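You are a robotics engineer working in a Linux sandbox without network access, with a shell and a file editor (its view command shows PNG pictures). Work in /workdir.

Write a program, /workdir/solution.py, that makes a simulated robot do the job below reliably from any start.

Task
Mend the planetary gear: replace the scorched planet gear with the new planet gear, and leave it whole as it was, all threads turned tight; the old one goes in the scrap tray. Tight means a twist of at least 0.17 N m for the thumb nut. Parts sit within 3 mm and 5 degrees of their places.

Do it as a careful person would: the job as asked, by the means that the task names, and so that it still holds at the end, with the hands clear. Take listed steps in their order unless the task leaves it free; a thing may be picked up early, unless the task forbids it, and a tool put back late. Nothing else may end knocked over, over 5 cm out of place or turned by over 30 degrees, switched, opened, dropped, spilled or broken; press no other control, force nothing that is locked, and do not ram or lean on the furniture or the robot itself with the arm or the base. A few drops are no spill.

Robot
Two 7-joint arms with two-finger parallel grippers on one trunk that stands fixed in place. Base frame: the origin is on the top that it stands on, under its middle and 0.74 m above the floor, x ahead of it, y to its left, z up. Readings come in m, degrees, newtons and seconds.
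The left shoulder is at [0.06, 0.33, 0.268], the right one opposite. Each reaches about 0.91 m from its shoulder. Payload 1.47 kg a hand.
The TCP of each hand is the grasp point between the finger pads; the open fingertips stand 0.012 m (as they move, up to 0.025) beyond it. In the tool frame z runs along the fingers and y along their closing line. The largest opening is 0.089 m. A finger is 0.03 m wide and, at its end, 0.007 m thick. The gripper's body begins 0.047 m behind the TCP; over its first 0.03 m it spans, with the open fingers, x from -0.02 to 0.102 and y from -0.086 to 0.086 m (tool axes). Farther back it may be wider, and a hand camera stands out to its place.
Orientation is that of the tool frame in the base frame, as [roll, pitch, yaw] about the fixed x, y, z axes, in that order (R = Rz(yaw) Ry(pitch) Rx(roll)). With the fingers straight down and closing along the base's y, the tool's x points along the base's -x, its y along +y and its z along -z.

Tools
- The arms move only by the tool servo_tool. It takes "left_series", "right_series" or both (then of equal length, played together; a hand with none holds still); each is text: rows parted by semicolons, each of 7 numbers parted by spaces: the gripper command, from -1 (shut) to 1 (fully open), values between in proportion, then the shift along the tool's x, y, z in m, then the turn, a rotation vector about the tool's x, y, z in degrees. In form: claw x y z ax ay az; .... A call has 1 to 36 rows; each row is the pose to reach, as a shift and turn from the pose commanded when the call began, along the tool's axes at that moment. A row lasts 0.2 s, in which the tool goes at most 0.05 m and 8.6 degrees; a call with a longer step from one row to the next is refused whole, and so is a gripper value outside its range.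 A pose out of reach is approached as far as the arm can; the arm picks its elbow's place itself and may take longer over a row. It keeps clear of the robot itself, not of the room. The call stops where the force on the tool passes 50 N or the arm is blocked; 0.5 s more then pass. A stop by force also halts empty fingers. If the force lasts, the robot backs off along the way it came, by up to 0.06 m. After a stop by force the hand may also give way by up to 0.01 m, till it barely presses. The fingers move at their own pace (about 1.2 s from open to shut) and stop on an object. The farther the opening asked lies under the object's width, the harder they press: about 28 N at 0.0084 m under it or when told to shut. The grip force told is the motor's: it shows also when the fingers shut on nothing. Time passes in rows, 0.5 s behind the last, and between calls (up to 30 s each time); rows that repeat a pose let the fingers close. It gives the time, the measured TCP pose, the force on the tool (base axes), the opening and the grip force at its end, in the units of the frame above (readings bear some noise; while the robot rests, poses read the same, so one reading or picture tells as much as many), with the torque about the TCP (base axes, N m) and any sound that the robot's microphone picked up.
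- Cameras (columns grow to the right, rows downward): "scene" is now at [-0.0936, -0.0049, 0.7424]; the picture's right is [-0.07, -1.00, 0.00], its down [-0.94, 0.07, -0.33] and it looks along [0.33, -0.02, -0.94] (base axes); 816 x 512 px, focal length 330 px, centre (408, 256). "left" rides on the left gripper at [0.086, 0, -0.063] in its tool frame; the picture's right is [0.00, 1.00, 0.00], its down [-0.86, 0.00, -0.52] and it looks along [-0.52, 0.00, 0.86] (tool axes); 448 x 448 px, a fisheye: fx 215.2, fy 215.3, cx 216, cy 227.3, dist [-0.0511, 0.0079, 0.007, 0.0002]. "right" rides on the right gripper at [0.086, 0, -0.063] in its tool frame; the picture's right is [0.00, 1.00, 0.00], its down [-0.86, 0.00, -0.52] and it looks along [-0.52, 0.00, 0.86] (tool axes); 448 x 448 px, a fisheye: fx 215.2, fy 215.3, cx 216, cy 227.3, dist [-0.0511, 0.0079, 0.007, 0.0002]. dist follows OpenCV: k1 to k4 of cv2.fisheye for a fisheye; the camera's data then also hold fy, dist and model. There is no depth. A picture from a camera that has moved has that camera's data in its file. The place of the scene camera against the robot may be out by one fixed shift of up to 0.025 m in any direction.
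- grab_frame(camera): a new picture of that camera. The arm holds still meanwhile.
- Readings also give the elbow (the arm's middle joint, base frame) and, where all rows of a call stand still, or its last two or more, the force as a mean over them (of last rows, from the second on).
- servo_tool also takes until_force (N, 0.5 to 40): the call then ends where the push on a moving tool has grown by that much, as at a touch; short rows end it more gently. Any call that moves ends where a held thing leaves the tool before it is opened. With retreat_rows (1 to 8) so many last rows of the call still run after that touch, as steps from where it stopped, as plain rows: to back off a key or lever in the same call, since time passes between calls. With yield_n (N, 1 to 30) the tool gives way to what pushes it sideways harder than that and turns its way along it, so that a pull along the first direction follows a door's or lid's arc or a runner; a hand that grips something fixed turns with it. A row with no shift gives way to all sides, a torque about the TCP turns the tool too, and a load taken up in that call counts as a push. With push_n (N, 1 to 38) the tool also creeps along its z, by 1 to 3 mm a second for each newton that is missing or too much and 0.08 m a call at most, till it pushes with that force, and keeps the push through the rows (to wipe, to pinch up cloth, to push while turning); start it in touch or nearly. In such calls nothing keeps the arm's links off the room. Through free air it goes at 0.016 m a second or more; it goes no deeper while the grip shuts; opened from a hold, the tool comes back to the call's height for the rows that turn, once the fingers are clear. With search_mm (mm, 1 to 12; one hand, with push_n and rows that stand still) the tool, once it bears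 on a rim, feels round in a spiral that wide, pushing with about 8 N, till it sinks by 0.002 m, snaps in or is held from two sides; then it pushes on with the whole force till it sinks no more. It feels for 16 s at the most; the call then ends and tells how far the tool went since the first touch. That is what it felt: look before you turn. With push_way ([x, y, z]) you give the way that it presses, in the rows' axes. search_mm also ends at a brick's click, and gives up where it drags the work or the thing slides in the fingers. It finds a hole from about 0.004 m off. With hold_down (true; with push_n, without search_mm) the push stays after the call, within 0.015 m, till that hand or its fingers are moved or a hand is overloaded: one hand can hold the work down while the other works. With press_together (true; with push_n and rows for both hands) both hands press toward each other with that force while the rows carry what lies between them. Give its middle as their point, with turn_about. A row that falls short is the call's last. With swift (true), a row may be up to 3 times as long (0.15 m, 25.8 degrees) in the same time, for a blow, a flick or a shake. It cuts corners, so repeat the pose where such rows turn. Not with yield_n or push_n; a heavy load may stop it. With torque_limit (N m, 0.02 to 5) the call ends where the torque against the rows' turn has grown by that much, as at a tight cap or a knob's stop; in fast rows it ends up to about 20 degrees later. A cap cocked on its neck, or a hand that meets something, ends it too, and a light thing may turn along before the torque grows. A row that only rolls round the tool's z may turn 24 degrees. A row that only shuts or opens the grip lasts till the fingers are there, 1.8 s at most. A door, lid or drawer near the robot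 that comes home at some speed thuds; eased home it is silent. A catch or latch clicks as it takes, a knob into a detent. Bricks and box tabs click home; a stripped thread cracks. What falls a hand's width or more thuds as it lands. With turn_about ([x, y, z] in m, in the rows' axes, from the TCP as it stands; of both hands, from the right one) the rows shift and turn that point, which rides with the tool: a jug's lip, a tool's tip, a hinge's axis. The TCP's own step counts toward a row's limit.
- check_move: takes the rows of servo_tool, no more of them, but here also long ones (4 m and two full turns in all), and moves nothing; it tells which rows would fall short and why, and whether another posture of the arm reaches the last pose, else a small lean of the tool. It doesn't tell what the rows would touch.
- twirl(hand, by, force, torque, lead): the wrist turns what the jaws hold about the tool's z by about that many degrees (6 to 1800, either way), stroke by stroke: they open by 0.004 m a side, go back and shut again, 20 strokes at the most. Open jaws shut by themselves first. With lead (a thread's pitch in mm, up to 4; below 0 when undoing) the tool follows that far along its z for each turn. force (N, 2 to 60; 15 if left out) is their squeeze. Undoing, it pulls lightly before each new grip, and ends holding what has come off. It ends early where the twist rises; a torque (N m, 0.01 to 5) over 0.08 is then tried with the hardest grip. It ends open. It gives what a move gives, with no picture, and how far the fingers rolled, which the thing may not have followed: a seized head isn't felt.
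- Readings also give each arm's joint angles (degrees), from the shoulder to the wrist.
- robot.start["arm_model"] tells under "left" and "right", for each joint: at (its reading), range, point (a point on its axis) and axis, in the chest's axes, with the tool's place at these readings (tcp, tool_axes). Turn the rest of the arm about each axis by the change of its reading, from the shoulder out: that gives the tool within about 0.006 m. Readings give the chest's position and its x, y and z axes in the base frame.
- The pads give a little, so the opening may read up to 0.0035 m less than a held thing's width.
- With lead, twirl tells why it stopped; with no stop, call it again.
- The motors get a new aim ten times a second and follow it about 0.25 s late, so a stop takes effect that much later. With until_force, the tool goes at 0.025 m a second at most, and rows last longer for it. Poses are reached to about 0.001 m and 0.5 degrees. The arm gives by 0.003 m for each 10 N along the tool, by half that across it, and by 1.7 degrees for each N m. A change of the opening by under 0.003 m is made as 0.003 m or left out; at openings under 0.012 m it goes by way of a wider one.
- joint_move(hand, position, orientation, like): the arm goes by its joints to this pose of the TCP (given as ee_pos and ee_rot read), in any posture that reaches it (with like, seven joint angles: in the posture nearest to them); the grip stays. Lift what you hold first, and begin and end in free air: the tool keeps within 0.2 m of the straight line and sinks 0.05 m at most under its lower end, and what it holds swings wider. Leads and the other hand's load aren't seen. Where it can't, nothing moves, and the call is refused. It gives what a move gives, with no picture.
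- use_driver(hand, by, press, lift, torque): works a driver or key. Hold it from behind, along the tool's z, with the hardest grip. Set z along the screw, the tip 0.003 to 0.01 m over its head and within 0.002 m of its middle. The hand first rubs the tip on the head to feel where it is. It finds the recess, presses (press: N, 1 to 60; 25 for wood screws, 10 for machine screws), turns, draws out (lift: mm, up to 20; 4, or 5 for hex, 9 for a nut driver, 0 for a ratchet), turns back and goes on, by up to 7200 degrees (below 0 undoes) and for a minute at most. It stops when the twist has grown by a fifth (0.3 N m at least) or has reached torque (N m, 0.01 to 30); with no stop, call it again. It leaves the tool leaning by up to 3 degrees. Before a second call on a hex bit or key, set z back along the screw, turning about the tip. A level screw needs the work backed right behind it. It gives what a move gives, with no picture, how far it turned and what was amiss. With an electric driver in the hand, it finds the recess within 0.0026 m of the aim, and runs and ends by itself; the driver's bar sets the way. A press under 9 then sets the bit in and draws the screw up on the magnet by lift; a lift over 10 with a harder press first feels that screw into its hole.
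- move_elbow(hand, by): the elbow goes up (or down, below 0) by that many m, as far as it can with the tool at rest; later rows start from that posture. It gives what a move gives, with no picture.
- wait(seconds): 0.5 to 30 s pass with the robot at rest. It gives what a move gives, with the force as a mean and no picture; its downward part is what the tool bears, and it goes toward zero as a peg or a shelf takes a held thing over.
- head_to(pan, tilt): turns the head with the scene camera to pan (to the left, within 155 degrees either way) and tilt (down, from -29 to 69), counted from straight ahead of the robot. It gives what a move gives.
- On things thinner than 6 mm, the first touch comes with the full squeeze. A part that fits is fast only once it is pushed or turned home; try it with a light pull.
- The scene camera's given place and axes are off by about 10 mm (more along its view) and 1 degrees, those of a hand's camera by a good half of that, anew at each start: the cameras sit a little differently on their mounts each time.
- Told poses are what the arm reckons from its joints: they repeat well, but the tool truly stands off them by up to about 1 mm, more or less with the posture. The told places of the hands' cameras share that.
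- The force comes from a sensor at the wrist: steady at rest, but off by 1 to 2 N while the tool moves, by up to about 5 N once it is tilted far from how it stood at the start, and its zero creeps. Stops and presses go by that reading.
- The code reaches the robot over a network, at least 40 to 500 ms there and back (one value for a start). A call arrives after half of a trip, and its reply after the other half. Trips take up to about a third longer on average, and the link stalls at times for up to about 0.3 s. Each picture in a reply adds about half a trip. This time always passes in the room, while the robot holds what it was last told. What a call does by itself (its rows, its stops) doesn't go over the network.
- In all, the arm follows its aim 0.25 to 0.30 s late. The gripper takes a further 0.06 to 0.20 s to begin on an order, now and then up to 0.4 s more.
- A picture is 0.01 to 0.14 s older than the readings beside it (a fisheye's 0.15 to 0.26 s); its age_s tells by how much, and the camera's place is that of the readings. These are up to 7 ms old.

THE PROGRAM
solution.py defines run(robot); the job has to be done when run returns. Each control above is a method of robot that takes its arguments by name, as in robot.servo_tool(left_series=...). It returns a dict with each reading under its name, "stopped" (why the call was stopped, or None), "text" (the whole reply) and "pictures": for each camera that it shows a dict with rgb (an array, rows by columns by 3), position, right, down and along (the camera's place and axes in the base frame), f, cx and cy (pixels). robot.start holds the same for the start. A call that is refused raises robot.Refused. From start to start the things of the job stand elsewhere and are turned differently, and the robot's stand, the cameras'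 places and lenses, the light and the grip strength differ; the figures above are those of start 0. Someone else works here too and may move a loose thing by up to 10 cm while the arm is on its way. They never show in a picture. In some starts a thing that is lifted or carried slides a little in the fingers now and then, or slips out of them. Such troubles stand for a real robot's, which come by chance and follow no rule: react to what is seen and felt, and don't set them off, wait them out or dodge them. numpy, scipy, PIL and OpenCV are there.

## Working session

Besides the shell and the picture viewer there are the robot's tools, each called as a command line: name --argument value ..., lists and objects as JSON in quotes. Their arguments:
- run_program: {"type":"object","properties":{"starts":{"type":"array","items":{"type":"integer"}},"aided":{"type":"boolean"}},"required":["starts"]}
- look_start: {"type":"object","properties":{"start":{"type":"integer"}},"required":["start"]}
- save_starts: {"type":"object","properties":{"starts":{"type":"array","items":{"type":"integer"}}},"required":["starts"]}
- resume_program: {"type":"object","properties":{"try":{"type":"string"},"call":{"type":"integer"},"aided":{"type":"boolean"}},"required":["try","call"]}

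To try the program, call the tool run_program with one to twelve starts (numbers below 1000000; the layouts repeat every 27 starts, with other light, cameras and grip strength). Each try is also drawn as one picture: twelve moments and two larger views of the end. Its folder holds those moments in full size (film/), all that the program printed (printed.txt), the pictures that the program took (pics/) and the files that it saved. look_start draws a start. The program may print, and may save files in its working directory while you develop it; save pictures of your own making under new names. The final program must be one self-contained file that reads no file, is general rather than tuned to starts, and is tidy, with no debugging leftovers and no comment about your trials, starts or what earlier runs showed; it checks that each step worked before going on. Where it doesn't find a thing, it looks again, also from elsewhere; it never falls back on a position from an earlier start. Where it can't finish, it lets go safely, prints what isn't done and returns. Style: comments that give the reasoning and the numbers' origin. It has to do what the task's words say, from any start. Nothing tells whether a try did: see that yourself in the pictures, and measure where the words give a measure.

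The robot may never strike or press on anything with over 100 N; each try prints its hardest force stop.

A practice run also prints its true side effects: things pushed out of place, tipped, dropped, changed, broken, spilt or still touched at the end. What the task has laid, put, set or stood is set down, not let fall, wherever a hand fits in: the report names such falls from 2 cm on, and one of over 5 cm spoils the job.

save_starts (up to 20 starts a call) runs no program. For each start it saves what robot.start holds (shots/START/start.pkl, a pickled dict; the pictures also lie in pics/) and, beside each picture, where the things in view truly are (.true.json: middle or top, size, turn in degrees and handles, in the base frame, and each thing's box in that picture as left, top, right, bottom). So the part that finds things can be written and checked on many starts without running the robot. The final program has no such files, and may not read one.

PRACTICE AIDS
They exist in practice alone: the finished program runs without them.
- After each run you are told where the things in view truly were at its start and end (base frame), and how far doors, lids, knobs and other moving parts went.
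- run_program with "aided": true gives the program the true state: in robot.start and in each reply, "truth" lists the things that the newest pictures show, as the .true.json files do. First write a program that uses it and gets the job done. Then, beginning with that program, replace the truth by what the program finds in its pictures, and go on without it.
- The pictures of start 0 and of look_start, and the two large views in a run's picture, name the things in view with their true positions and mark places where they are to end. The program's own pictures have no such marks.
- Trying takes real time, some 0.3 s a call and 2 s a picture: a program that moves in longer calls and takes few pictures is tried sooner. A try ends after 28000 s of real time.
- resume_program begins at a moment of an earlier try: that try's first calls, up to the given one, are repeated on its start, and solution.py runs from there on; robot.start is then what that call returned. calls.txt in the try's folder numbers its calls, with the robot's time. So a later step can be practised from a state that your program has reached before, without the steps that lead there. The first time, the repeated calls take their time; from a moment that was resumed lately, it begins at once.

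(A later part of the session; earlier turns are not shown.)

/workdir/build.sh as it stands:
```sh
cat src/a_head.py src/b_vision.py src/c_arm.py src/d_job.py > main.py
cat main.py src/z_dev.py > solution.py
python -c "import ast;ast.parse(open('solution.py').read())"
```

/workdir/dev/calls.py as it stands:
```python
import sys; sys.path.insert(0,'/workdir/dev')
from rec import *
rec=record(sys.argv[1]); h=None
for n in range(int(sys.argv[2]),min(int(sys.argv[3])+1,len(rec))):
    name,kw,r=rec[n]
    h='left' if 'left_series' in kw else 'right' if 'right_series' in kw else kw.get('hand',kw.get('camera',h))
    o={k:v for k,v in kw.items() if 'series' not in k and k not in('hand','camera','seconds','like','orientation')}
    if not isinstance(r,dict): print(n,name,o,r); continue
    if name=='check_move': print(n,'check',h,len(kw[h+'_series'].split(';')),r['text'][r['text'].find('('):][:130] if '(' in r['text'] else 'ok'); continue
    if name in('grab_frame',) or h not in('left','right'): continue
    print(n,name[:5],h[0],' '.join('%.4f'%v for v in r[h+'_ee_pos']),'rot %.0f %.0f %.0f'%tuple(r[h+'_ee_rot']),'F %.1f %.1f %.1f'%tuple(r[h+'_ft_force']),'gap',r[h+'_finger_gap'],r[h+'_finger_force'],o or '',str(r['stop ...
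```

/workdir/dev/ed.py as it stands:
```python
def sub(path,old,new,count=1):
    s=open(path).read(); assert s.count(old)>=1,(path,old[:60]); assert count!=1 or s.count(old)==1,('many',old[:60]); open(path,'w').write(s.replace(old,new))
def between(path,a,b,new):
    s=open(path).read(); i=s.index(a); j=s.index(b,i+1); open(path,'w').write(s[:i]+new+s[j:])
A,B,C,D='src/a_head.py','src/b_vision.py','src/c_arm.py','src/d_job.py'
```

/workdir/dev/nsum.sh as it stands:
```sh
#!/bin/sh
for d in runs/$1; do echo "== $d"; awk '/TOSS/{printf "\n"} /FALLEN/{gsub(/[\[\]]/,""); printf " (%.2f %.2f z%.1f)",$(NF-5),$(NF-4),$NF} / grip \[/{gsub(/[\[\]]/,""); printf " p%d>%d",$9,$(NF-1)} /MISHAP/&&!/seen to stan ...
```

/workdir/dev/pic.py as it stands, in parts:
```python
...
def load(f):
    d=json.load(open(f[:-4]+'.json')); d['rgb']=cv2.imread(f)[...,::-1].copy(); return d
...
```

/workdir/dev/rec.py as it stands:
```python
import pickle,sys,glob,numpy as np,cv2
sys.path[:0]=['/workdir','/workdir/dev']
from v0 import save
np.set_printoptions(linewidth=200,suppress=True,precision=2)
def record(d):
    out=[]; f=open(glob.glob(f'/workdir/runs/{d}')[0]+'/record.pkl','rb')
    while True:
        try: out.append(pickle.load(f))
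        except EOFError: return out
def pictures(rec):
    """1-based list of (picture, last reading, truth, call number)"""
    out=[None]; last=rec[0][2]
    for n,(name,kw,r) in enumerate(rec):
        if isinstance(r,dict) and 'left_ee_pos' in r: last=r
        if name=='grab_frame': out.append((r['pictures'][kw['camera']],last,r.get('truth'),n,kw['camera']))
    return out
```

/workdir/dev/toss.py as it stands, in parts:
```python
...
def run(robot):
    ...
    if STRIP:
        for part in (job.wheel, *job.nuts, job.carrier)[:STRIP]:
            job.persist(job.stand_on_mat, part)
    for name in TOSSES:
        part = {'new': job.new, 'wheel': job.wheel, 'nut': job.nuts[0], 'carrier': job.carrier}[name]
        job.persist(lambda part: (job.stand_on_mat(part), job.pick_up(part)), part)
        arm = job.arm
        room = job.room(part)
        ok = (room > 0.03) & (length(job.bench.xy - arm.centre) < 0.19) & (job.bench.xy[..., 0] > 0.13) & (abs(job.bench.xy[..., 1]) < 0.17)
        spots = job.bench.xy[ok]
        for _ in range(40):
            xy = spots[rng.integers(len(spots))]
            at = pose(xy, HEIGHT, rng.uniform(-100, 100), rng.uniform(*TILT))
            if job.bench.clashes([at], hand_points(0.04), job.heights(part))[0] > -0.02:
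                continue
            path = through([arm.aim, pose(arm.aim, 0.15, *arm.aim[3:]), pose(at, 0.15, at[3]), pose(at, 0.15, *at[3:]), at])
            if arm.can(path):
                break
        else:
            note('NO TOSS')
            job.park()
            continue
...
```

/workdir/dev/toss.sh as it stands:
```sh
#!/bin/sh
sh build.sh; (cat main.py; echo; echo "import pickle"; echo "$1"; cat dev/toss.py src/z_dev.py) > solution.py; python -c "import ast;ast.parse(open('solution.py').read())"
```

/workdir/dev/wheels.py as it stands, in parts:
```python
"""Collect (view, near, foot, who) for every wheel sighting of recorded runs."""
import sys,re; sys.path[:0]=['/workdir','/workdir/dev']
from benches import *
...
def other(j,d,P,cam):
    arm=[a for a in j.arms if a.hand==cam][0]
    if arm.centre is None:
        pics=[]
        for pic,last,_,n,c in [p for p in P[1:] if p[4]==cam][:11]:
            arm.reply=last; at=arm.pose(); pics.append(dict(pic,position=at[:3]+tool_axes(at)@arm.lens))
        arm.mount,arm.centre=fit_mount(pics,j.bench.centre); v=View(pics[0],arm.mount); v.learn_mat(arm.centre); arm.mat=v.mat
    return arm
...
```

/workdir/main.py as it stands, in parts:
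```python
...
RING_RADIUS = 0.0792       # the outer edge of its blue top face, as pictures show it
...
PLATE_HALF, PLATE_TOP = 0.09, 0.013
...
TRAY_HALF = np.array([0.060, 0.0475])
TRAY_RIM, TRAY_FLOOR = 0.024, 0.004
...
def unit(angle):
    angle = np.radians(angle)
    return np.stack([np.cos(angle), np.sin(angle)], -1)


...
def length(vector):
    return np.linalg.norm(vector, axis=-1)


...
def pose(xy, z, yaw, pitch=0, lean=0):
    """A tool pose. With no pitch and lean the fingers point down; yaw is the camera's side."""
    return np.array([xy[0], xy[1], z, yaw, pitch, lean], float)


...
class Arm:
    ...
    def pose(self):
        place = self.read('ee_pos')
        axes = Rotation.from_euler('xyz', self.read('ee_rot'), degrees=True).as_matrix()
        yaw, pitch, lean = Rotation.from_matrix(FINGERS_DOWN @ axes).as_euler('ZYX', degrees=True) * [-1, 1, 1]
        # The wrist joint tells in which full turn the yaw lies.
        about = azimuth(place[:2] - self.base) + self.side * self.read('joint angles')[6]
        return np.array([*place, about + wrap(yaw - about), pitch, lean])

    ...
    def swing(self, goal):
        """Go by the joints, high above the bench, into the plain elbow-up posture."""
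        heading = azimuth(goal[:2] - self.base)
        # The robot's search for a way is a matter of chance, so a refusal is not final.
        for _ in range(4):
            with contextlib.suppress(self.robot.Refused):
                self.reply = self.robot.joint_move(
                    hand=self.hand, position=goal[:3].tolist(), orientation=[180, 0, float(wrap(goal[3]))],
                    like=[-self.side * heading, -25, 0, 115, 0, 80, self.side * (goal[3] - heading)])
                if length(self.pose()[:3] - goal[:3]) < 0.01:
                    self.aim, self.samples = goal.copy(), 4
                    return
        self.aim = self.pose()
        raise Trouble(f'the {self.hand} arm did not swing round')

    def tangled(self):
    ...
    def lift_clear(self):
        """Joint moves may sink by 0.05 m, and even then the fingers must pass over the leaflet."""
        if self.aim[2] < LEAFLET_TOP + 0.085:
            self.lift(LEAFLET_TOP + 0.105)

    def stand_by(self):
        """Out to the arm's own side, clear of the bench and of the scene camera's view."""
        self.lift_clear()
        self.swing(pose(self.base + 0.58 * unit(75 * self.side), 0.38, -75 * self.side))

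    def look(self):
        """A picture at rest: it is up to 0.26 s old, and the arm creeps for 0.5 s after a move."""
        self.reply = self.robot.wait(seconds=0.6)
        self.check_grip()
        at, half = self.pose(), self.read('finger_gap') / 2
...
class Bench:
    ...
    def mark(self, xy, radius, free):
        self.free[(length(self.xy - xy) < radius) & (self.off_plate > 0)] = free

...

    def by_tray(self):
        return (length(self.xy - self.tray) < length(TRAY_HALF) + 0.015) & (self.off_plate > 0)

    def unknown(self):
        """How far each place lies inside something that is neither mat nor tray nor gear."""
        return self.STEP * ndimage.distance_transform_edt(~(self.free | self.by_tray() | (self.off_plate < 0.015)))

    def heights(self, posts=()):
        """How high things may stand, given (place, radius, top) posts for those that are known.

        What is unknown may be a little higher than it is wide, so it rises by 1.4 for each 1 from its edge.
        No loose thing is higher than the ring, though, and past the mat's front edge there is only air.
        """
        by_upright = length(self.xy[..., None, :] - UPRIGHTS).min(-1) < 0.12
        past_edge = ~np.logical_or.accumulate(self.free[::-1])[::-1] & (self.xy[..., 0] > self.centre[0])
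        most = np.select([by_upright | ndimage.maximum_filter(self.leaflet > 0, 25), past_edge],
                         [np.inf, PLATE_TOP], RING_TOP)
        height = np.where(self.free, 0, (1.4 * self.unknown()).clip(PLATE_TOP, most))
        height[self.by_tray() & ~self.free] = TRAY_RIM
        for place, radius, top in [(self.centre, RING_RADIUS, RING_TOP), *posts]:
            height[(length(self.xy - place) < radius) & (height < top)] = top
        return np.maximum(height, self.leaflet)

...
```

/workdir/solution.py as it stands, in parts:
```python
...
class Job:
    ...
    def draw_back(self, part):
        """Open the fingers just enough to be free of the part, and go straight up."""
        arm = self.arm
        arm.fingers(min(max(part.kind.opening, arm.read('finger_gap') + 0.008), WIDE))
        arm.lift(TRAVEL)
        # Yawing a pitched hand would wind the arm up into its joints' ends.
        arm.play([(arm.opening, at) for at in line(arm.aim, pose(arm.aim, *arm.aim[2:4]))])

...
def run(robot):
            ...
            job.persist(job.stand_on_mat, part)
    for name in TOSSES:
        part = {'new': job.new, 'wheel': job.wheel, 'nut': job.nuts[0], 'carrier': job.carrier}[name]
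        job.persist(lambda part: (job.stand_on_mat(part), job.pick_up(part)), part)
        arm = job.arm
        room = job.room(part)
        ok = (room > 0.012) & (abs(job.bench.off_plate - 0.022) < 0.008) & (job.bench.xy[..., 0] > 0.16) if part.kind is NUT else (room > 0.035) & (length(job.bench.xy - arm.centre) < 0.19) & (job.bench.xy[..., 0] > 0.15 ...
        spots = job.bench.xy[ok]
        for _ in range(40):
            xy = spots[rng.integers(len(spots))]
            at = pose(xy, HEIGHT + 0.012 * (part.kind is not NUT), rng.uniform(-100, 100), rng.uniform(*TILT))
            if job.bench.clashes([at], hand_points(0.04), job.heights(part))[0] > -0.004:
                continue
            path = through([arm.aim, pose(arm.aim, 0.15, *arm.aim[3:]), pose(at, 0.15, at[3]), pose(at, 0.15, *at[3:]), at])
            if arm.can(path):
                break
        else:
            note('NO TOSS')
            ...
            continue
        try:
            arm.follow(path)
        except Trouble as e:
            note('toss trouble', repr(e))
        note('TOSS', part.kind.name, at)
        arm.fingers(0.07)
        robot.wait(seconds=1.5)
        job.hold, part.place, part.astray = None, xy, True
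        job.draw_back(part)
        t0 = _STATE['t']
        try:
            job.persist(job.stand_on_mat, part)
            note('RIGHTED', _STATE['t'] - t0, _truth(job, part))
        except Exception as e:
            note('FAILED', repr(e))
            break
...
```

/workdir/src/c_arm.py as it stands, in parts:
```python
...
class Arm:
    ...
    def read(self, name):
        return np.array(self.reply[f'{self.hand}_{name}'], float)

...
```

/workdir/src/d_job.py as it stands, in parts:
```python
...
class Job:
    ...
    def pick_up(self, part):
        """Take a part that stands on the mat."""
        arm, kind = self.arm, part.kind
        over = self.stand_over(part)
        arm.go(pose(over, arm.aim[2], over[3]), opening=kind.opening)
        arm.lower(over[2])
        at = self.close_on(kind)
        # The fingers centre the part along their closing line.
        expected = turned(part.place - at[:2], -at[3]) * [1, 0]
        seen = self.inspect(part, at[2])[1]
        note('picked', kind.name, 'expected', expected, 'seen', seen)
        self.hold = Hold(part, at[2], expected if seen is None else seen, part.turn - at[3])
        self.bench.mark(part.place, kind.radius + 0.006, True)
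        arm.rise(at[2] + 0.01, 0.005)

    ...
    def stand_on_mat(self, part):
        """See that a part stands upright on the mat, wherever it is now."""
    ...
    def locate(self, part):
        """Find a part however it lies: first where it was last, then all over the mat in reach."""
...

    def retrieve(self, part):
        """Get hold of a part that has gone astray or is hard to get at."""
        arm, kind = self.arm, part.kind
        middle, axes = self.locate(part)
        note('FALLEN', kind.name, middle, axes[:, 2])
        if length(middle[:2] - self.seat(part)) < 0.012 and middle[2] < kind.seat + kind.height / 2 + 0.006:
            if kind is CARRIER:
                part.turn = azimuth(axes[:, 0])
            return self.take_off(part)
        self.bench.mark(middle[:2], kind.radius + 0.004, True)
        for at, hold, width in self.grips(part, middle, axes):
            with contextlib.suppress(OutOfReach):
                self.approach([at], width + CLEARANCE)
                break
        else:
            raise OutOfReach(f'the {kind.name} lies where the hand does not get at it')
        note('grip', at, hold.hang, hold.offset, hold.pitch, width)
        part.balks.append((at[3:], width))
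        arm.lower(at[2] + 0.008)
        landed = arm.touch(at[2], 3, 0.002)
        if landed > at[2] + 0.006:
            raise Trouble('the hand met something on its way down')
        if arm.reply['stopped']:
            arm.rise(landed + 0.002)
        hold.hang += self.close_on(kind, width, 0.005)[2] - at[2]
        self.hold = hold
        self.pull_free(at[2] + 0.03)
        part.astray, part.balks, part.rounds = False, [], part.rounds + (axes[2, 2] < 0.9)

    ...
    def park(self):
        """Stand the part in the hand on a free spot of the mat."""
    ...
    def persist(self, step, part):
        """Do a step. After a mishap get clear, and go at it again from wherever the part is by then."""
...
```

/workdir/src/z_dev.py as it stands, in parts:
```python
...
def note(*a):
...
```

View /workdir/runs/049_start16/film.png

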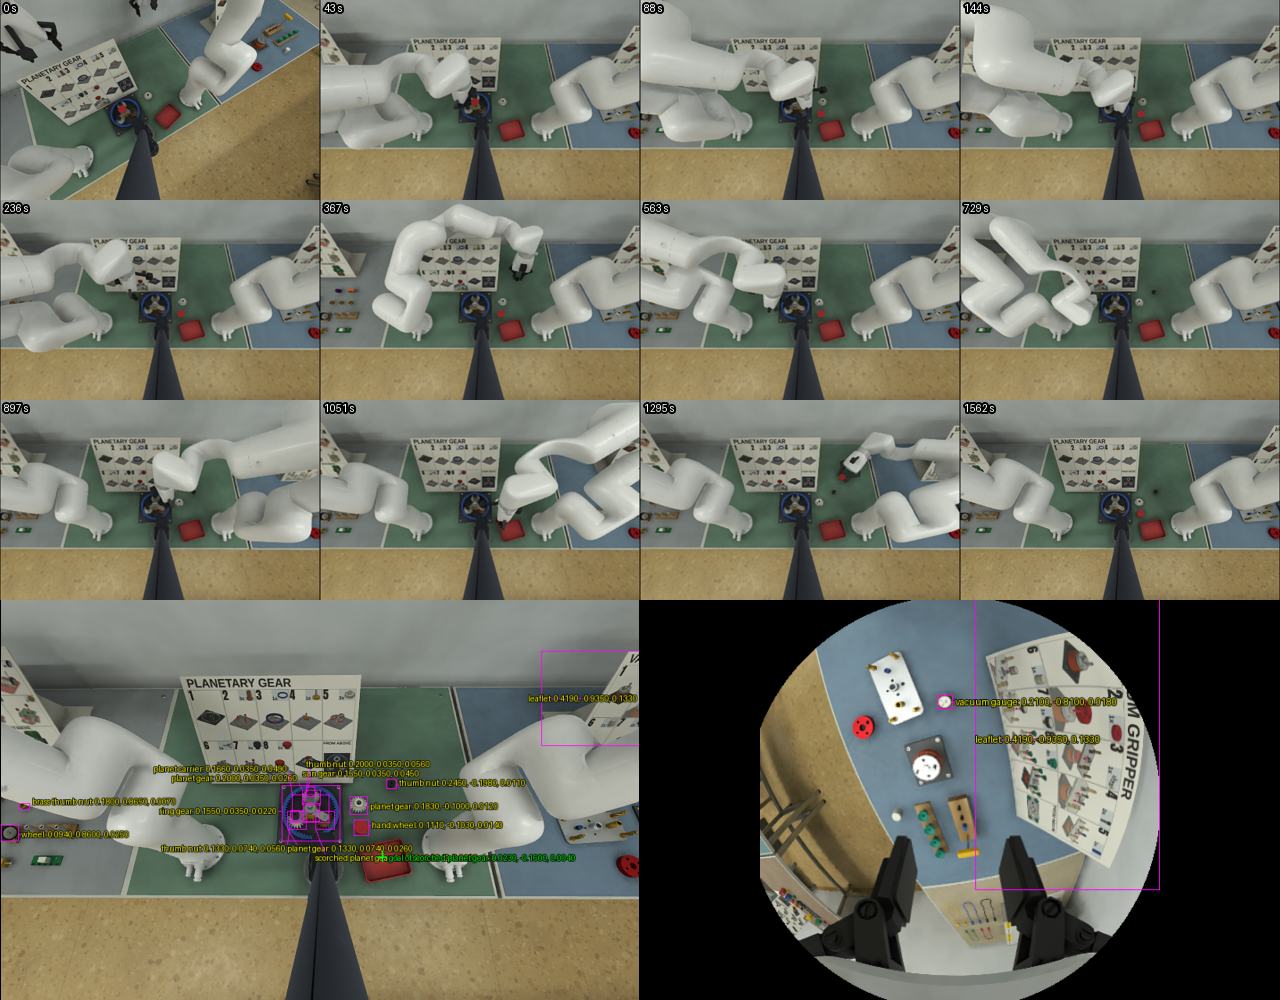

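```bash
cd /workdir && cat > /tmp/e4.py <<'EOF'
import sys; sys.path.insert(0,'/workdir/dev')
from ed import *
between(C, '''    def by_tray(self):''', '''        for place, radius, top in [(self.centre, RING_RADIUS''', '''    def by_tray(self):
        return (length(self.xy - self.tray) < length(TRAY_HALF) + 0.015) & (self.off_plate > 0)

    def unknown(self):
        """How far each place lies inside something that is neither mat nor tray nor gear."""
        return self.STEP * ndimage.distance_transform_edt(~(self.free | self.by_tray() | (self.off_plate < 0.015)))

    def heights(self, posts=()):
        """How high things may stand, given (place, radius, top) posts for those that are known.

        What is unknown may be a little higher than it is wide, so it rises by 1.4 for each 1 from its edge.
        """
        height = np.where(self.free, 0, (1.4 * self.unknown()).clip(PLATE_TOP))
        # The leaflet marks the bench's back, where a wall stands; past the opposite edge there is only air.
        ahead = self.xy[..., 0] > self.centre[0]
        if self.leaflet[~ahead].sum() > self.leaflet[ahead].sum():
            height[ahead & ~np.logical_or.accumulate(self.free[::-1])[::-1]] = PLATE_TOP
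        else:
            height[-1] = 1
        height[self.by_tray() & ~self.free] = TRAY_RIM
''')
sub(C, '''                    self.aim, self.samples = goal.copy(), 4
                    return
''', '''                    self.aim, self.samples = goal.copy(), 4
                    return
                if self.reply['stopped']:
                    break
''')
sub(C, '''        self.lift_clear()
        self.swing(pose(self.base + 0.58''', '''        self.lift_clear()
        # The arm sweeps round its base. Stretched, it could meet a wall behind the bench, so it is drawn in first.
        out = self.aim[:2] - self.base
        if (length(out) if self.side * out[1] < 0 else out[0]) > 0.47:
            with contextlib.suppress(Trouble):
                self.swing(pose(self.base + 0.35 * unit(-45 * self.side), 0.38, 0))
        self.swing(pose(self.base + 0.58''')
sub(D, '''        arm, kind = self.arm, part.kind
        middle, axes = self.locate(part)
''', '''        if len(part.balks) > 2:
            self.make_room(part)
        arm, kind = self.arm, part.kind
        middle, axes = self.locate(part)
''')
sub(D, '''    def retrieve(self, part):
''', '''    def make_room(self, part):
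        """Move away a parked part that leaves no room for a finger beside this one."""
        def move_aside(other):
            self.stand_on_mat(other)
            self.pick_up(other)
            self.park()

        gaps = [(length(other.place - part.place) - other.kind.radius - part.kind.radius, other) for other in self.parts
                if other is not self.old and other.place is not None and not other.astray]
        gap, nearest = min(gaps, key=lambda pair: pair[0], default=(np.inf, None))
        if gap < 0.022:
            note('MAKE ROOM', nearest.kind.name, gap)
            self.bench.mark(part.place, part.kind.radius + 0.004, False)
            self.persist(move_aside, nearest)

    def retrieve(self, part):
''')
EOF
python /tmp/e4.py && sh build.sh && awk 'length>120' main.py
python - <<'EOF'
import pickle,glob,numpy as np
for p in sorted(glob.glob('/workdir/shots/*/start.pkl'),key=lambda p:int(p.split('/')[-2]))[:27]:
    s=pickle.load(open(p,'rb')); r=[]
    for h,side in (('left',1),('right',-1)):
        out=np.array(s[h+'_ee_pos'][:2])-[0.06,0.33*side]
        r.append(round(float(np.linalg.norm(out) if side*out[1]<0 else out[0]),2))
    print(p.split('/')[-2],r,end='; ')
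EOF
grep -n "astray" src/d_job.py | head -30
```

```text
0 [0.35, 0.39]; 1 [0.35, 0.57]; 2 [0.28, 0.52]; 3 [0.32, 0.41]; 4 [0.35, 0.35]; 5 [0.42, 0.38]; 6 [0.37, 0.41]; 7 [0.33, 0.35]; 8 [0.38, 0.49]; 9 [0.4, 0.31]; 10 [0.3, 0.41]; 11 [0.39, 0.32]; 12 [0.41, 0.37]; 13 [0.33, 0.48]; 14 [0.29, 0.59]; 15 [0.4, 0.4]; 16 [0.35, 0.49]; 17 [0.34, 0.39]; 18 [0.32, 0.42]; 19 [0.4, 0.36]; 20 [0.35, 0.36]; 21 [0.44, 0.29]; 22 [0.4, 0.36]; 23 [0.32, 0.43]; 24 [0.36, 0.39]; 25 [0.36, 0.4]; 26 [0.31, 0.39]; 10:    astray: bool = False      # it is somewhere about `place`, and may lie anyhow
193:            if other is not part and not other.astray:
221:            low = TRAVEL + 0.035 * self.carrier.astray  # a fallen carrier may stand on edge
366:        part.place, part.astray = seat, False
374:            self.hold, part.astray = None, True
396:        if part.astray:
403:    # ------------------------------------------------------------ getting back what has gone astray
483:                if other is not self.old and other.place is not None and not other.astray]
491:        """Get hold of a part that has gone astray or is hard to get at."""
519:        part.astray, part.balks, part.rounds = False, [], part.rounds + (axes[2, 2] < 0.9)
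635:        if part.astray and self.has_fallen_in(part):
885:                    self.hold, part.astray = None, True
887:                    part.astray = True
```

```bash
cd /workdir && sed -i 's/else out\[0\]) > 0.47:/else out[0]) > 0.45:/' src/c_arm.py && rm -rf old/src_v12 && cp -r src old/src_v12 && sh dev/toss.sh "SEED=14; STRIP=2; TOSSES=['nut','nut','nut']; HEIGHT=0.056; TILT=(30,42)" && python - <<'EOF'
s=open('solution.py').read()
old=[l for l in s.split('\n') if l.strip().startswith('ok = (room > 0.03)')][0]
s=s.replace(old,"        ok = (room > 0.010) & (np.minimum(length(job.bench.xy - job.wheel.place), length(job.bench.xy - job.new.place)) < 0.042) & (job.bench.off_plate < 0.035) & (job.bench.xy[..., 0] > 0.13)")
s=s.replace("job.heights(part))[0] > -0.02:","job.heights(part))[0] > -0.003:")
s=s.replace("job.hold, part.place, part.astray = None, xy, True","job.hold, part.place, part.astray = None, xy, True; job.draw_back(part); job.locate(part); part.balks = [(np.zeros(3), 0)] * 3")
s=s.replace("for _ in range(40):\n            xy = spots","for _ in range(80):\n            xy = spots")
open('solution.py','w').write(s)
EOF
sed -i 's/\/RIGHTED\/{/\/MAKE ROOM\/{printf " [ROOM %s %s]",$6,$NF} \/RIGHTED\/{/' dev/nsum.sh
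```

```text
(no output)
```

run_program --starts '[16,7,1,8]' --aided true

```text
start 16: the program ran to its end; ended at 1705 s after 1252 calls; force stops 0; side effects: none; picture: runs/050_start16/film.png
truly, at the start (base frame, m): ring gear middle [0.155, 0.035, 0.022], turned 0.0 degrees; planet gear middle [0.2, 0.035, 0.026], turned 10.0 degrees; planet gear middle [0.132, 0.074, 0.026], turned 130.0 degrees; planet gear middle [0.185, -0.12, 0.012], turned -139.0 degrees; sun gear middle [0.155, 0.035, 0.045], turned 0.0 degrees; planet carrier middle [0.166, 0.035, 0.049], turned -90.0 degrees; thumb nut middle [0.2, 0.035, 0.056], turned -90.0 degrees; thumb nut middle [0.133, 0.074, 0.056], turned -90.0 degrees; thumb nut middle [0.132, -0.004, 0.056], turned -90.0 degrees; hand wheel middle [0.155, 0.035, 0.078], turned 0.0 degrees; scorched planet gear middle [0.133, -0.004, 0.026], turned -110.0 degrees; scrap top [0.022, -0.155, 0.004], turned -76.0 degrees; leaflet middle [0.349, 0.121, 0.133], turned -90.0 degrees
truly, at the end (base frame, m): ring gear middle [0.155, 0.035, 0.022], turned 0.0 degrees; planet gear middle [0.2, 0.035, 0.026], turned 10.0 degrees; planet gear middle [0.132, 0.074, 0.026], turned 130.0 degrees; planet gear middle [0.111, -0.097, 0.012], turned -72.0 degrees; sun gear middle [0.155, 0.035, 0.045], turned 0.0 degrees; planet carrier middle [0.166, 0.035, 0.049], turned -90.0 degrees; thumb nut middle [0.2, 0.035, 0.056], turned -90.0 degrees; thumb nut middle [0.133, 0.074, 0.056], turned -90.0 degrees; thumb nut middle [0.122, -0.064, 0.015], turned 154.0 degrees; hand wheel middle [0.381, -0.241, 0.014], turned -55.0 degrees; scorched planet gear middle [0.132, -0.004, 0.026], turned -111.0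 degrees; scrap top [0.022, -0.155, 0.004], turned -76.0 degrees; leaflet middle [0.378, 0.154, 0.133], turned -82.0 degrees; leaflet middle [0.419, -0.935, 0.133], turned -90.0 degrees; vacuum gauge middle [0.21, -0.81, 0.018], turned -90.0 degrees; gauge stand middle [0.21, -0.81, 0.005], turned -90.0 degrees
CRASH Lost('the thumb nut is nowhere to be seen')

start 7: the program ran to its end; ended at 819 s after 527 calls; force stops 0; side effects: none; picture: runs/050_start7/film.png
truly, at the start (base frame, m): ring gear middle [0.145, -0.035, 0.022], turned -180.0 degrees; planet gear middle [0.1, -0.035, 0.026], turned -170.0 degrees; planet gear middle [0.168, -0.074, 0.026], turned -50.0 degrees; planet gear middle [0.07, 0.156, 0.012], turned -170.0 degrees; sun gear middle [0.145, -0.035, 0.045], turned -180.0 degrees; planet carrier middle [0.134, -0.035, 0.049], turned 90.0 degrees; thumb nut middle [0.1, -0.035, 0.056], turned 90.0 degrees; thumb nut middle [0.167, -0.074, 0.056], turned 90.0 degrees; thumb nut middle [0.168, 0.004, 0.056], turned 90.0 degrees; hand wheel middle [0.145, -0.035, 0.078], turned -180.0 degrees; scorched planet gear middle [0.167, 0.004, 0.026], turned 70.0 degrees; scrap top [0.288, 0.141, 0.004], turned 57.0 degrees; scrap tray middle [0.288, 0.141, 0.012], turned 57.0 degrees
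truly, at the end (base frame, m): ring gear middle [0.145, -0.035, 0.022], turned -180.0 degrees; planet gear middle [0.1, -0.035, 0.026], turned -170.0 degrees; planet gear middle [0.168, -0.074, 0.026], turned -50.0 degrees; planet gear middle [0.07, 0.156, 0.012], turned -170.0 degrees; sun gear middle [0.145, -0.035, 0.045], turned -180.0 degrees; planet carrier middle [0.134, -0.035, 0.049], turned 90.0 degrees; thumb nut middle [0.1, -0.035, 0.056], turned 90.0 degrees; thumb nut middle [0.167, -0.074, 0.056], turned 90.0 degrees; thumb nut middle [0.154, 0.117, 0.011], turned -165.0 degrees; hand wheel middle [0.297, -0.035, 0.014], turned 113.0 degrees; scorched planet gear middle [0.167, 0.004, 0.026], turned 70.0 degrees; scrap top [0.288, 0.141, 0.004], turned 57.0 degrees; wheel middle [0.206, -0.86, 0.025], turned 180.0 degrees; spacer middle [0.195, -0.79, 0.027], turned 90.0 degrees; wheel chock middle [0.205, -0.86, 0.004], turned 90.0 degrees; gear motor middle [0.285, -0.857, 0.01], turned -90.0 degrees

start 1: the program ran to its end; ended at 789 s after 532 calls; force stops 0; side effects: none; picture: runs/050_start1/film.png
truly, at the start (base frame, m): ring gear middle [0.145, 0.065, 0.022], turned -180.0 degrees; planet gear middle [0.1, 0.065, 0.026], turned -170.0 degrees; planet gear middle [0.168, 0.026, 0.026], turned -50.0 degrees; planet gear middle [0.2, 0.224, 0.012], turned -124.0 degrees; sun gear middle [0.145, 0.065, 0.045], turned -180.0 degrees; planet carrier middle [0.134, 0.065, 0.049], turned 90.0 degrees; thumb nut middle [0.1, 0.065, 0.056], turned 90.0 degrees; thumb nut middle [0.167, 0.026, 0.056], turned 90.0 degrees; thumb nut middle [0.168, 0.104, 0.056], turned 90.0 degrees; hand wheel middle [0.145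, 0.065, 0.078], turned -180.0 degrees; scorched planet gear middle [0.167, 0.104, 0.026], turned 70.0 degrees; scrap top [0.22, 0.34, 0.004], turned 90.0 degrees; scrap tray middle [0.22, 0.34, 0.012], turned 90.0 degrees
truly, at the end (base frame, m): ring gear middle [0.145, 0.065, 0.022], turned -180.0 degrees; planet gear middle [0.1, 0.065, 0.026], turned -170.0 degrees; planet gear middle [0.168, 0.026, 0.026], turned -50.0 degrees; planet gear middle [0.2, 0.224, 0.012], turned -124.0 degrees; sun gear middle [0.145, 0.065, 0.045], turned -180.0 degrees; planet carrier middle [0.134, 0.065, 0.049], turned 90.0 degrees; thumb nut middle [0.1, 0.065, 0.056], turned 90.0 degrees; thumb nut middle [0.167, 0.026, 0.056], turned 90.0 degrees; thumb nut middle [0.293, 0.185, 0.011], turned -165.0 degrees; hand wheel middle [0.297, 0.093, 0.014], turned -111.0 degrees; scorched planet gear middle [0.167, 0.104, 0.026], turned 70.0 degrees; scrap top [0.22, 0.34, 0.004], turned 90.0 degrees; robot chassis middle [0.152, -0.895, 0.03], turned 90.0 degrees; gripper plate middle [0.185, 0.84, 0.024], turned 94.0 degrees; wheel middle [0.206, -0.76, 0.025], turned 180.0 degrees; adapter disc middle [0.29, 0.9, 0.007], turned 110.0 degrees

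start 8: the program ran to its end; ended at 379 s after 250 calls; force stops 0; side effects: pg nut2 is still touched; picture: runs/050_start8/film.png
truly, at the start (base frame, m): ring gear middle [0.155, 0.035, 0.022], turned 0.0 degrees; planet gear middle [0.2, 0.035, 0.026], turned 10.0 degrees; planet gear middle [0.132, 0.074, 0.026], turned 130.0 degrees; planet gear middle [0.182, -0.222, 0.012], turned 122.0 degrees; sun gear middle [0.155, 0.035, 0.045], turned 0.0 degrees; planet carrier middle [0.166, 0.035, 0.049], turned -90.0 degrees; thumb nut middle [0.2, 0.035, 0.056], turned -90.0 degrees; thumb nut middle [0.133, 0.074, 0.056], turned -90.0 degrees; thumb nut middle [0.132, -0.004, 0.056], turned -90.0 degrees; hand wheel middle [0.155, 0.035, 0.078], turned 0.0 degrees; scorched planet gear middle [0.133, -0.004, 0.026], turned -110.0 degrees; scrap top [0.015, -0.151, 0.004], turned 177.0 degrees; leaflet middle [0.368, 0.099, 0.133], turned -88.0 degrees
truly, at the end (base frame, m): ring gear middle [0.155, 0.035, 0.022], turned 0.0 degrees; planet gear middle [0.2, 0.035, 0.026], turned 10.0 degrees; planet gear middle [0.132, 0.074, 0.026], turned 130.0 degrees; planet gear middle [0.182, -0.222, 0.012], turned 122.0 degrees; sun gear middle [0.155, 0.035, 0.045], turned 0.0 degrees; planet carrier middle [0.166, 0.035, 0.049], turned -90.0 degrees; thumb nut middle [0.2, 0.035, 0.056], turned -90.0 degrees; thumb nut middle [0.133, 0.074, 0.056], turned -90.0 degrees; thumb nut middle [0.139, -0.109, 0.021], turned -49.0 degrees; hand wheel middle [0.219, -0.134, 0.014], turned -67.0 degrees; scorched planet gear middle [0.133, -0.004, 0.026], turned -110.0 degrees; scrap top [0.015, -0.151, 0.004], turned 177.0 degrees; scrap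 tray middle [0.015, -0.151, 0.012], turned 177.0 degrees; leaflet middle [0.368, 0.099, 0.133], turned -88.0 degrees; leaflet middle [0.419, -0.935, 0.133], turned -90.0 degrees; vacuum gauge middle [0.21, -0.81, 0.018], turned -90.0 degrees
CRASH ValueError('high <= 0')
```

```bash
cd /workdir; sh dev/nsum.sh '050_*' | cut -c1-1100; grep -v "margin\|ratio\|lying" runs/050_start16/log.txt | tail -22 | cut -c1-170; grep -v "margin\|ratio\|lying" runs/050_start8/log.txt | tail -22 | cut -c1-170
```

```text
== runs/050_start1

 [ROOM hand 0.0109] (0.28 0.11 z0.0) p-12>60 (0.24 -0.14 z1.0) p0>0 OK 121s
 [ROOM hand 0.0138] (0.25 0.02 z0.0) p60>60 (0.24 -0.14 z0.0) p-12>60 (0.24 -0.13 z1.0) p0>0 OK 170s
 (0.26 0.04 z-1.0) p-12>60 (0.23 -0.14 z0.4) p-12>51 (0.25 -0.13 z1.0) p0>0 OK 139s
== runs/050_start16

 [ROOM hand 0.0031] {the hand met something on it} {the hand met something on it} (0.11 -0.11 z1.0) p12>10 {the arm fell short of its ai} (0.13 -0.08 z0.0) p12>-42 (0.10 -0.10 z0.0) p0>60 (0.24 -0.23 z0.0) p12>60 (0.10 -0.10 z0.0) p0>60 (0.10 -0.09 z0.0) p0>60 (0.24 -0.23 z0.0) p12>60 (0.10 -0.10 z0.0) p0>60 (0.23 -0.25 z0.0) p0>60 (0.11 -0.10 z0.0) p0>60 (0.24 -0.25 z0.4) p0>60 (0.11 -0.10 z1.0) p0>0 OK 768s
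 [ROOM new 0.0128] (0.20 -0.07 z0.4) p0>0 {the fingers did not close on} (0.19 -0.07 z0.4) p12>-42 {the hand met something on it} (0.20 -0.07 z0.4) p0>60 (0.24 -0.23 z0.0) p0>60 (0.25 -0.23 z0.0) p-12>60 (0.24 -0.22 z1.0) p0>0 OK 273s
 !!1704s c1252 p191 CRASH Lost('the thumb nut is nowhere to be seen')
== runs/050_start7

 [ROOM hand 0.0136] (0.27 -0.07 z-1.0) p-12>60 (0.30 -0.00 z0.4) p-12>51 (0.30 0.00 z1.0) p0>0 OK 172s
 (0.28 -0.05 z0.4) p12>-42 (0.13 0.11 z1.0) p0>0 OK 98s
 [ROOM hand 0.0157] (0.27 -0.18 z0.0) p-12>60 (0.16 0.12 z1.0) p0>0 OK 134s
== runs/050_start8

 [ROOM hand 0.0045] (0.16 -0.09 z0.4) p38>-25 (0.14 -0.12 z1.0) p0>0 OK 114s !! 379s c250 p41 CRASH ValueError('high <= 0')
1313s c922 p132 FALLEN thumb nut [0.2356 -0.2241 0.0110] [0.0000 0.0000 1.0]
1317s c924 p132 grip [0.2356 -0.2241 0.0306 0.0000 0.0000 0.0000] 0.0306 [0.0000 0.0000] 0.0000 0.0228
1335s c933 p133 over spot thumb nut [0.1904 -0.1064] -202.5000 0.0401
1339s c935 p133 set down thumb nut -0.0000 True
1343s c939 p134 parked ([0.1897 -0.1061], 0.0000) [0.1909 -0.1061] -415.6500
1343s c939 p134 RIGHTED 273.5000 (([0.1910 -0.1050 0.0110], 0))
1361s c952 p137 picked thumb nut expected [0.0001 0.0000] seen [0.0005 -0.0007]
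1370s c956 p137 TOSS thumb nut [0.1304 -0.0664 0.0560 30.5 39.2 0.0000]
1704s c1252 p191 TRUE (([0.1220 -0.0640 0.0150], 120))
1704s c1252 p191 CRASH Lost('the thumb nut is nowhere to be seen')
Traceback (most recent call last):
  File "solution.py", line 2042, in run
    _run(_Recorder(robot))
    ~~~~^^^^^^^^^^^^^^^^^^
  File "solution.py", line 1971, in run
    job.hold, part.place, part.astray = None, xy, True; job.draw_back(part); job.locate(part); part.balks = [(np.zeros(3), 0)] * 3
                                                                             ~~~~~~~~~~^^^^^^
  File "solution.py", line 1923, in _locate
    return _locate0(self, part)
  File "solution.py", line 1430, in locate
    raise Lost(f'the {part.kind.name} is nowhere to be seen')
<run_path>.Lost: the thumb nut is nowhere to be seen
 319s c203 p33 set down thumb nut 0.0004 True
 321s c205 p33 parked None [0.1392 -0.1131] 232.4000
 321s c205 p33 MISHAP thumb nut Astray('the thumb nut is not seen to stand where it was put')
 338s c220 p36 TRUE (([0.1400 -0.1160 0.0110], 0))
 338s c220 p36 FALLEN thumb nut [0.1402 -0.1161 0.0110] [0.0000 0.0000 1.0]
 343s c222 p36 grip [0.1402 -0.1161 0.0306 0.0000 0.0000 0.0000] 0.0306 [0.0000 0.0000] 0.0000 0.0228
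 355s c230 p37 over spot thumb nut [0.1391 -0.1091] 0.0000 0.0400
 359s c232 p37 set down thumb nut -0.0001 True
 363s c236 p38 parked ([0.1384 -0.1090], 0.0000) [0.1392 -0.1088] 232.2000
 363s c236 p38 RIGHTED 114.5000 (([0.1380 -0.1090 0.0110], 0))
 378s c249 p41 picked thumb nut expected [0.0003 0.0000] seen [-0.0001 0.0002]
 379s c250 p41 CRASH ValueError('high <= 0')
Traceback (most recent call last):
  File "solution.py", line 2042, in run
    _run(_Recorder(robot))
    ~~~~^^^^^^^^^^^^^^^^^^
  File "solution.py", line 1953, in run
    xy = spots[rng.integers(len(spots))]
               ~~~~~~~~~~~~^^^^^^^^^^^^
  File "numpy/random/_generator.pyx", line 677, in numpy.random._generator.Generator.integers
  File "numpy/random/_bounded_integers.pyx", line 1334, in numpy.random._bounded_integers._rand_int64
ValueError: high <= 0
```

View /workdir/runs/050_start16/film.png

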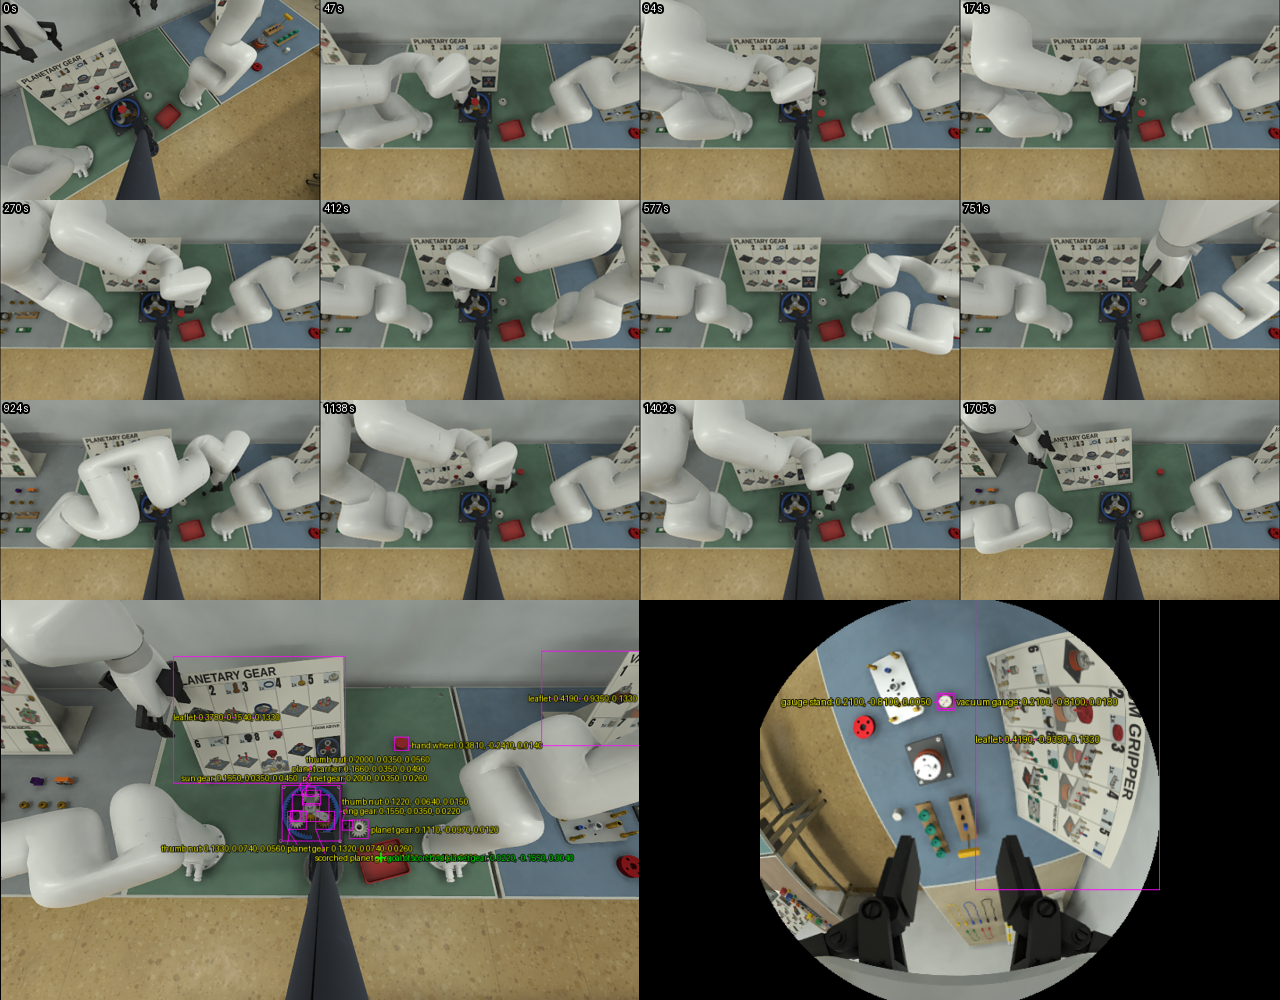

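```bash
cd /workdir && cat > /tmp/lf.py <<'EOF'
import pickle,sys,numpy as np
f=open(f'/workdir/runs/{sys.argv[1]}/record.pkl','rb'); k=0; last=None
while True:
    try: n,kw,r=pickle.load(f)
    except EOFError: break
    if isinstance(r,dict):
        for t in r.get('truth',[]) or []:
            if t['name']=='leaflet' and abs(t['centre'][1])<0.5:
                c=np.round(t['centre'],3).tolist()
                if c!=last: print(k,n,c,t.get('turn'),r.get('t')); last=c
    k+=1
EOF
python /tmp/lf.py 050_start16; python /tmp/lf.py 049_start16
```

```text
0 start [0.349, 0.121, 0.133] None 0.0
554 grab_frame [0.378, 0.149, 0.133] None None
556 servo_tool [0.378, 0.154, 0.133] None 804.9
0 start [0.349, 0.121, 0.133] None 0.0
924 servo_tool [0.349, 0.12, 0.134] None 870.1
925 servo_tool [0.349, 0.121, 0.133] None 871.2
926 servo_tool [0.348, 0.122, 0.133] None 872.4
```

```bash
cd /workdir && python dev/calls.py 050_start16 505 558 | grep -v "^[0-9]* check" | cut -c1-170; grep -v "margin\|ratio\|lying" runs/050_start16/log.txt | awk '$1+0>690 && $1+0<830' | cut -c1-170
```

```text
508 servo r 0.2407 -0.2243 0.1252 rot -180 -12 90 F -0.2 -0.4 0.0 gap 0.0333 0.0  
509 servo r 0.2406 -0.2248 0.0381 rot -180 -12 90 F 0.1 0.0 0.0 gap 0.0333 0.1 {'until_force': 5} 
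510 servo r 0.2408 -0.2245 0.0296 rot 180 -12 90 F 0.1 -0.2 0.4 gap 0.0333 0.0 {'until_force': 3} 
511 servo r 0.2409 -0.2246 0.0296 rot -180 -12 90 F 0.1 -0.1 0.4 gap 0.022 27.9  
512 servo r 0.2404 -0.2247 0.0599 rot 180 -12 90 F 0.1 -0.2 -0.2 gap 0.022 27.9 {'until_force': 10} 
516 servo r 0.1371 -0.1274 0.0713 rot -180 -60 135 F 0.2 -0.7 -0.1 gap 0.022 28.2  
517 servo r 0.1163 -0.1076 0.0720 rot 180 -60 135 F 0.6 -0.6 0.5 gap 0.022 27.8  
518 wait r 0.1165 -0.1077 0.0720 rot 180 -60 135 F 0.5 -0.5 0.4 gap 0.022 27.7  
520 servo r 0.1163 -0.1078 0.0630 rot 180 -60 135 F 0.2 -0.7 0.2 gap 0.022 27.8 {'until_force': 5} 
521 servo r 0.1159 -0.1073 0.0314 rot 180 -60 135 F -0.1 0.0 0.8 gap 0.022 27.9 {'until_force': 2} in row 18 (right hand): the force on the tool changed by as mu
522 servo r 0.1159 -0.1073 0.0314 rot 180 -60 135 F -0.1 -0.1 0.3 gap 0.0385 0.2  
523 servo r 0.1163 -0.1076 0.0711 rot 180 -60 135 F 0.2 -0.5 0.1 gap 0.0385 0.1  
524 servo r 0.1162 -0.1077 0.0713 rot 180 -60 135 F 0.1 -0.6 0.2 gap 0.0465 0.0  
525 servo r 0.1160 -0.1083 0.1254 rot -180 -60 135 F 0.3 -0.6 -0.2 gap 0.0465 0.1  
526 servo r 0.1166 -0.1071 0.1252 rot -180 -0 135 F 0.4 0.1 0.4 gap 0.0465 0.0  
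527 servo r 0.1162 -0.1078 0.3699 rot -180 -0 135 F 0.1 -0.2 -0.2 gap 0.0465 0.0  
528 joint r 0.2096 -0.8908 0.3799 rot -180 -0 75 F -0.3 -0.2 0.3 gap 0.0465 0.0 {'position': [0.21011504615946203, -0.8902369792476597, 0.38]} 
529 joint l 0.2042 0.0337 0.3602 rot -180 -0 -0 F -0.1 0.6 0.1 gap 0.0539 0.1 {'position': [0.20437019902613435, 0.0336363374263035, 0.36]} 
530 servo l 0.1542 0.0339 0.2199 rot -180 -0 -0 F -0.4 0.5 0.2 gap 0.0889 0.0  
532 servo l 0.1098 -0.1021 0.1352 rot -180 0 -80 F 0.2 0.8 0.4 gap 0.0889 0.0  
533 wait l 0.1098 -0.1018 0.1349 rot -180 0 -80 F -0.3 0.5 0.2 gap 0.0889 0.1  
536 servo l 0.1105 -0.1019 0.1345 rot -180 0 0 F 0.0 0.5 0.2 gap 0.0889 0.1  
537 wait l 0.1106 -0.1019 0.1345 rot 180 0 0 F -0.1 0.6 0.5 gap 0.0889 0.0  
540 servo l 0.1109 -0.1018 0.1350 rot 180 0 80 F 0.0 0.3 0.1 gap 0.0889 0.0  
541 wait l 0.1108 -0.1018 0.1350 rot 180 0 80 F -0.2 0.5 0.1 gap 0.0889 0.1  
545 servo l 0.1043 -0.0975 0.1247 rot -180 0 -77 F -0.3 0.6 0.2 gap 0.0339 0.0  
546 servo l 0.0983 -0.0938 0.1249 rot 180 0 135 F -0.3 0.4 0.4 gap 0.0339 0.0  
547 servo l 0.0984 -0.0934 0.0367 rot 180 0 135 F -0.2 0.2 0.1 gap 0.0339 0.1 {'until_force': 5} 
548 servo l 0.0984 -0.0937 0.0288 rot -180 0 135 F -0.2 0.3 0.3 gap 0.0339 0.1 {'until_force': 3} 
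549 servo l 0.0984 -0.0937 0.0288 rot -180 0 135 F -0.5 0.5 0.3 gap 0.0224 27.5  
550 servo l 0.0980 -0.0935 0.0588 rot -180 0 135 F 0.0 0.4 -0.1 gap 0.0224 28.2 {'until_force': 10} 
552 servo l 0.2554 -0.2472 0.0680 rot 180 -60 180 F 0.2 0.3 0.2 gap 0.0224 27.6  
553 wait l 0.2553 -0.2470 0.0677 rot 180 -60 180 F -0.1 0.3 0.5 gap 0.0224 28.0  
555 servo l 0.2550 -0.2466 0.0576 rot 180 -60 180 F 0.1 0.2 0.0 gap 0.0224 28.1 {'until_force': 5} 
556 servo l 0.2554 -0.2466 0.0309 rot -180 -60 180 F 0.0 0.2 0.1 gap 0.0224 27.6 {'until_force': 2} in row 16 (left hand): the force on the tool changed by as muc
557 servo l 0.2553 -0.2467 0.0309 rot -180 -60 180 F 0.0 0.2 0.5 gap 0.0385 0.1  
558 servo l 0.2545 -0.2467 0.0708 rot 180 -60 180 F -0.4 0.1 0.1 gap 0.0385 0.1  
 693s c488 p75 parked None [0.2423 -0.2468] -179.9000
 693s c488 p75 MISHAP thumb nut Astray('the thumb nut is not seen to stand where it was put')
 716s c506 p78 TRUE (([0.2410 -0.2340 0.0110], 90))
 716s c506 p78 FALLEN thumb nut [0.2413 -0.2338 0.0110] [-0.0826 1.00 0.0000]
 719s c508 p78 grip [0.2409 -0.2246 0.0298 90.0 12.0 0.0000] 0.0318 [0.0079 -0.0000] 60.0000 0.0228
 736s c519 p79 over spot thumb nut [0.1104 -0.1024] 135.0000 0.0405
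 742s c521 p79 set down thumb nut -0.0001 True
 744s c523 p79 parked None [0.1103 -0.1018] -134.6000
 744s c523 p79 MISHAP thumb nut Astray('the thumb nut is not seen to stand where it was put')
 774s c542 p82 TRUE (([0.1030 -0.0950 0.0110], 90))
 774s c542 p82 FALLEN thumb nut [0.1023 -0.0968 0.0110] [-0.74 0.67 0.0000]
 785s c546 p82 grip [0.0986 -0.0934 0.0286 -225.0 0.0000 0.0000] 0.0258 [0.0127 -0.0000] 60.0000 0.0228
 800s c554 p83 over spot thumb nut [0.2424 -0.2464] -180.0000 0.0417
 805s c556 p83 set down thumb nut 0.0049 True
 807s c558 p83 parked None [0.2427 -0.2465] -89.9000
 807s c558 p83 MISHAP thumb nut Astray('the thumb nut is not seen to stand where it was put')
 826s c573 p86 TRUE (([0.2320 -0.2460 0.0110], 90))
 826s c573 p86 FALLEN thumb nut [0.2307 -0.2475 0.0110] [-1.00 -0.0780 0.0000]
```

```bash
cd /workdir && cat > /tmp/fk.py <<'EOF'
import pickle,sys,glob,numpy as np
from scipy.spatial.transform import Rotation as R
def chain(model,q):
    pts=[np.array(j['point'],float) for j in model['joints']] if 'joints' in model else None
    return pts
f=open('/workdir/runs/050_start16/record.pkl','rb'); s=pickle.load(f)[2]
m=s['arm_model']['left']; print(type(m), m if not isinstance(m,dict) else {k:(v if k!='joints' else [{a:np.round(b,3).tolist() for a,b in j.items()} for j in v]) for k,v in m.items()})
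EOF
python /tmp/fk.py
```

```text
<class 'dict'> {'at': [49.25, -24.69, -13.87, 117.3, -5.78, 86.72, -143.19], 'range': [[-175.0, 175.0], [-116.0, 118.0], [-175.0, 175.0], [-3.0, 181.0], [-175.0, 175.0], [-95.0, 178.0], [-175.0, 175.0]], 'point': [[0.06, 0.33, 0.0], [0.06, 0.33, 0.0], [-0.0199, 0.4227, 0.2663], [0.0199, 0.3958, 0.2875], [0.3014, 0.194, 0.3452], [0.3014, 0.194, 0.3452], [0.3622, 0.1483, 0.2483]], 'axis': [[0.0, 0.0, -1.0], [0.7576, 0.6527, 0.0], [0.2726, -0.3164, -0.9086], [0.5933, 0.7987, -0.1001], [-0.7981, 0.5999, 0.0565], [0.6009, 0.7993, 0.0005], [-0.0009, 0.0001, 1.0]], 'slides': [False, False, False, False, False, False, False], 'tcp': [0.3624, 0.1483, 0.0985], 'tool_axes': [[-1.0, 0.0021, -0.0009], [0.0021, 1.0, -0.0001], [0.0009, -0.0001, -1.0]]}
```

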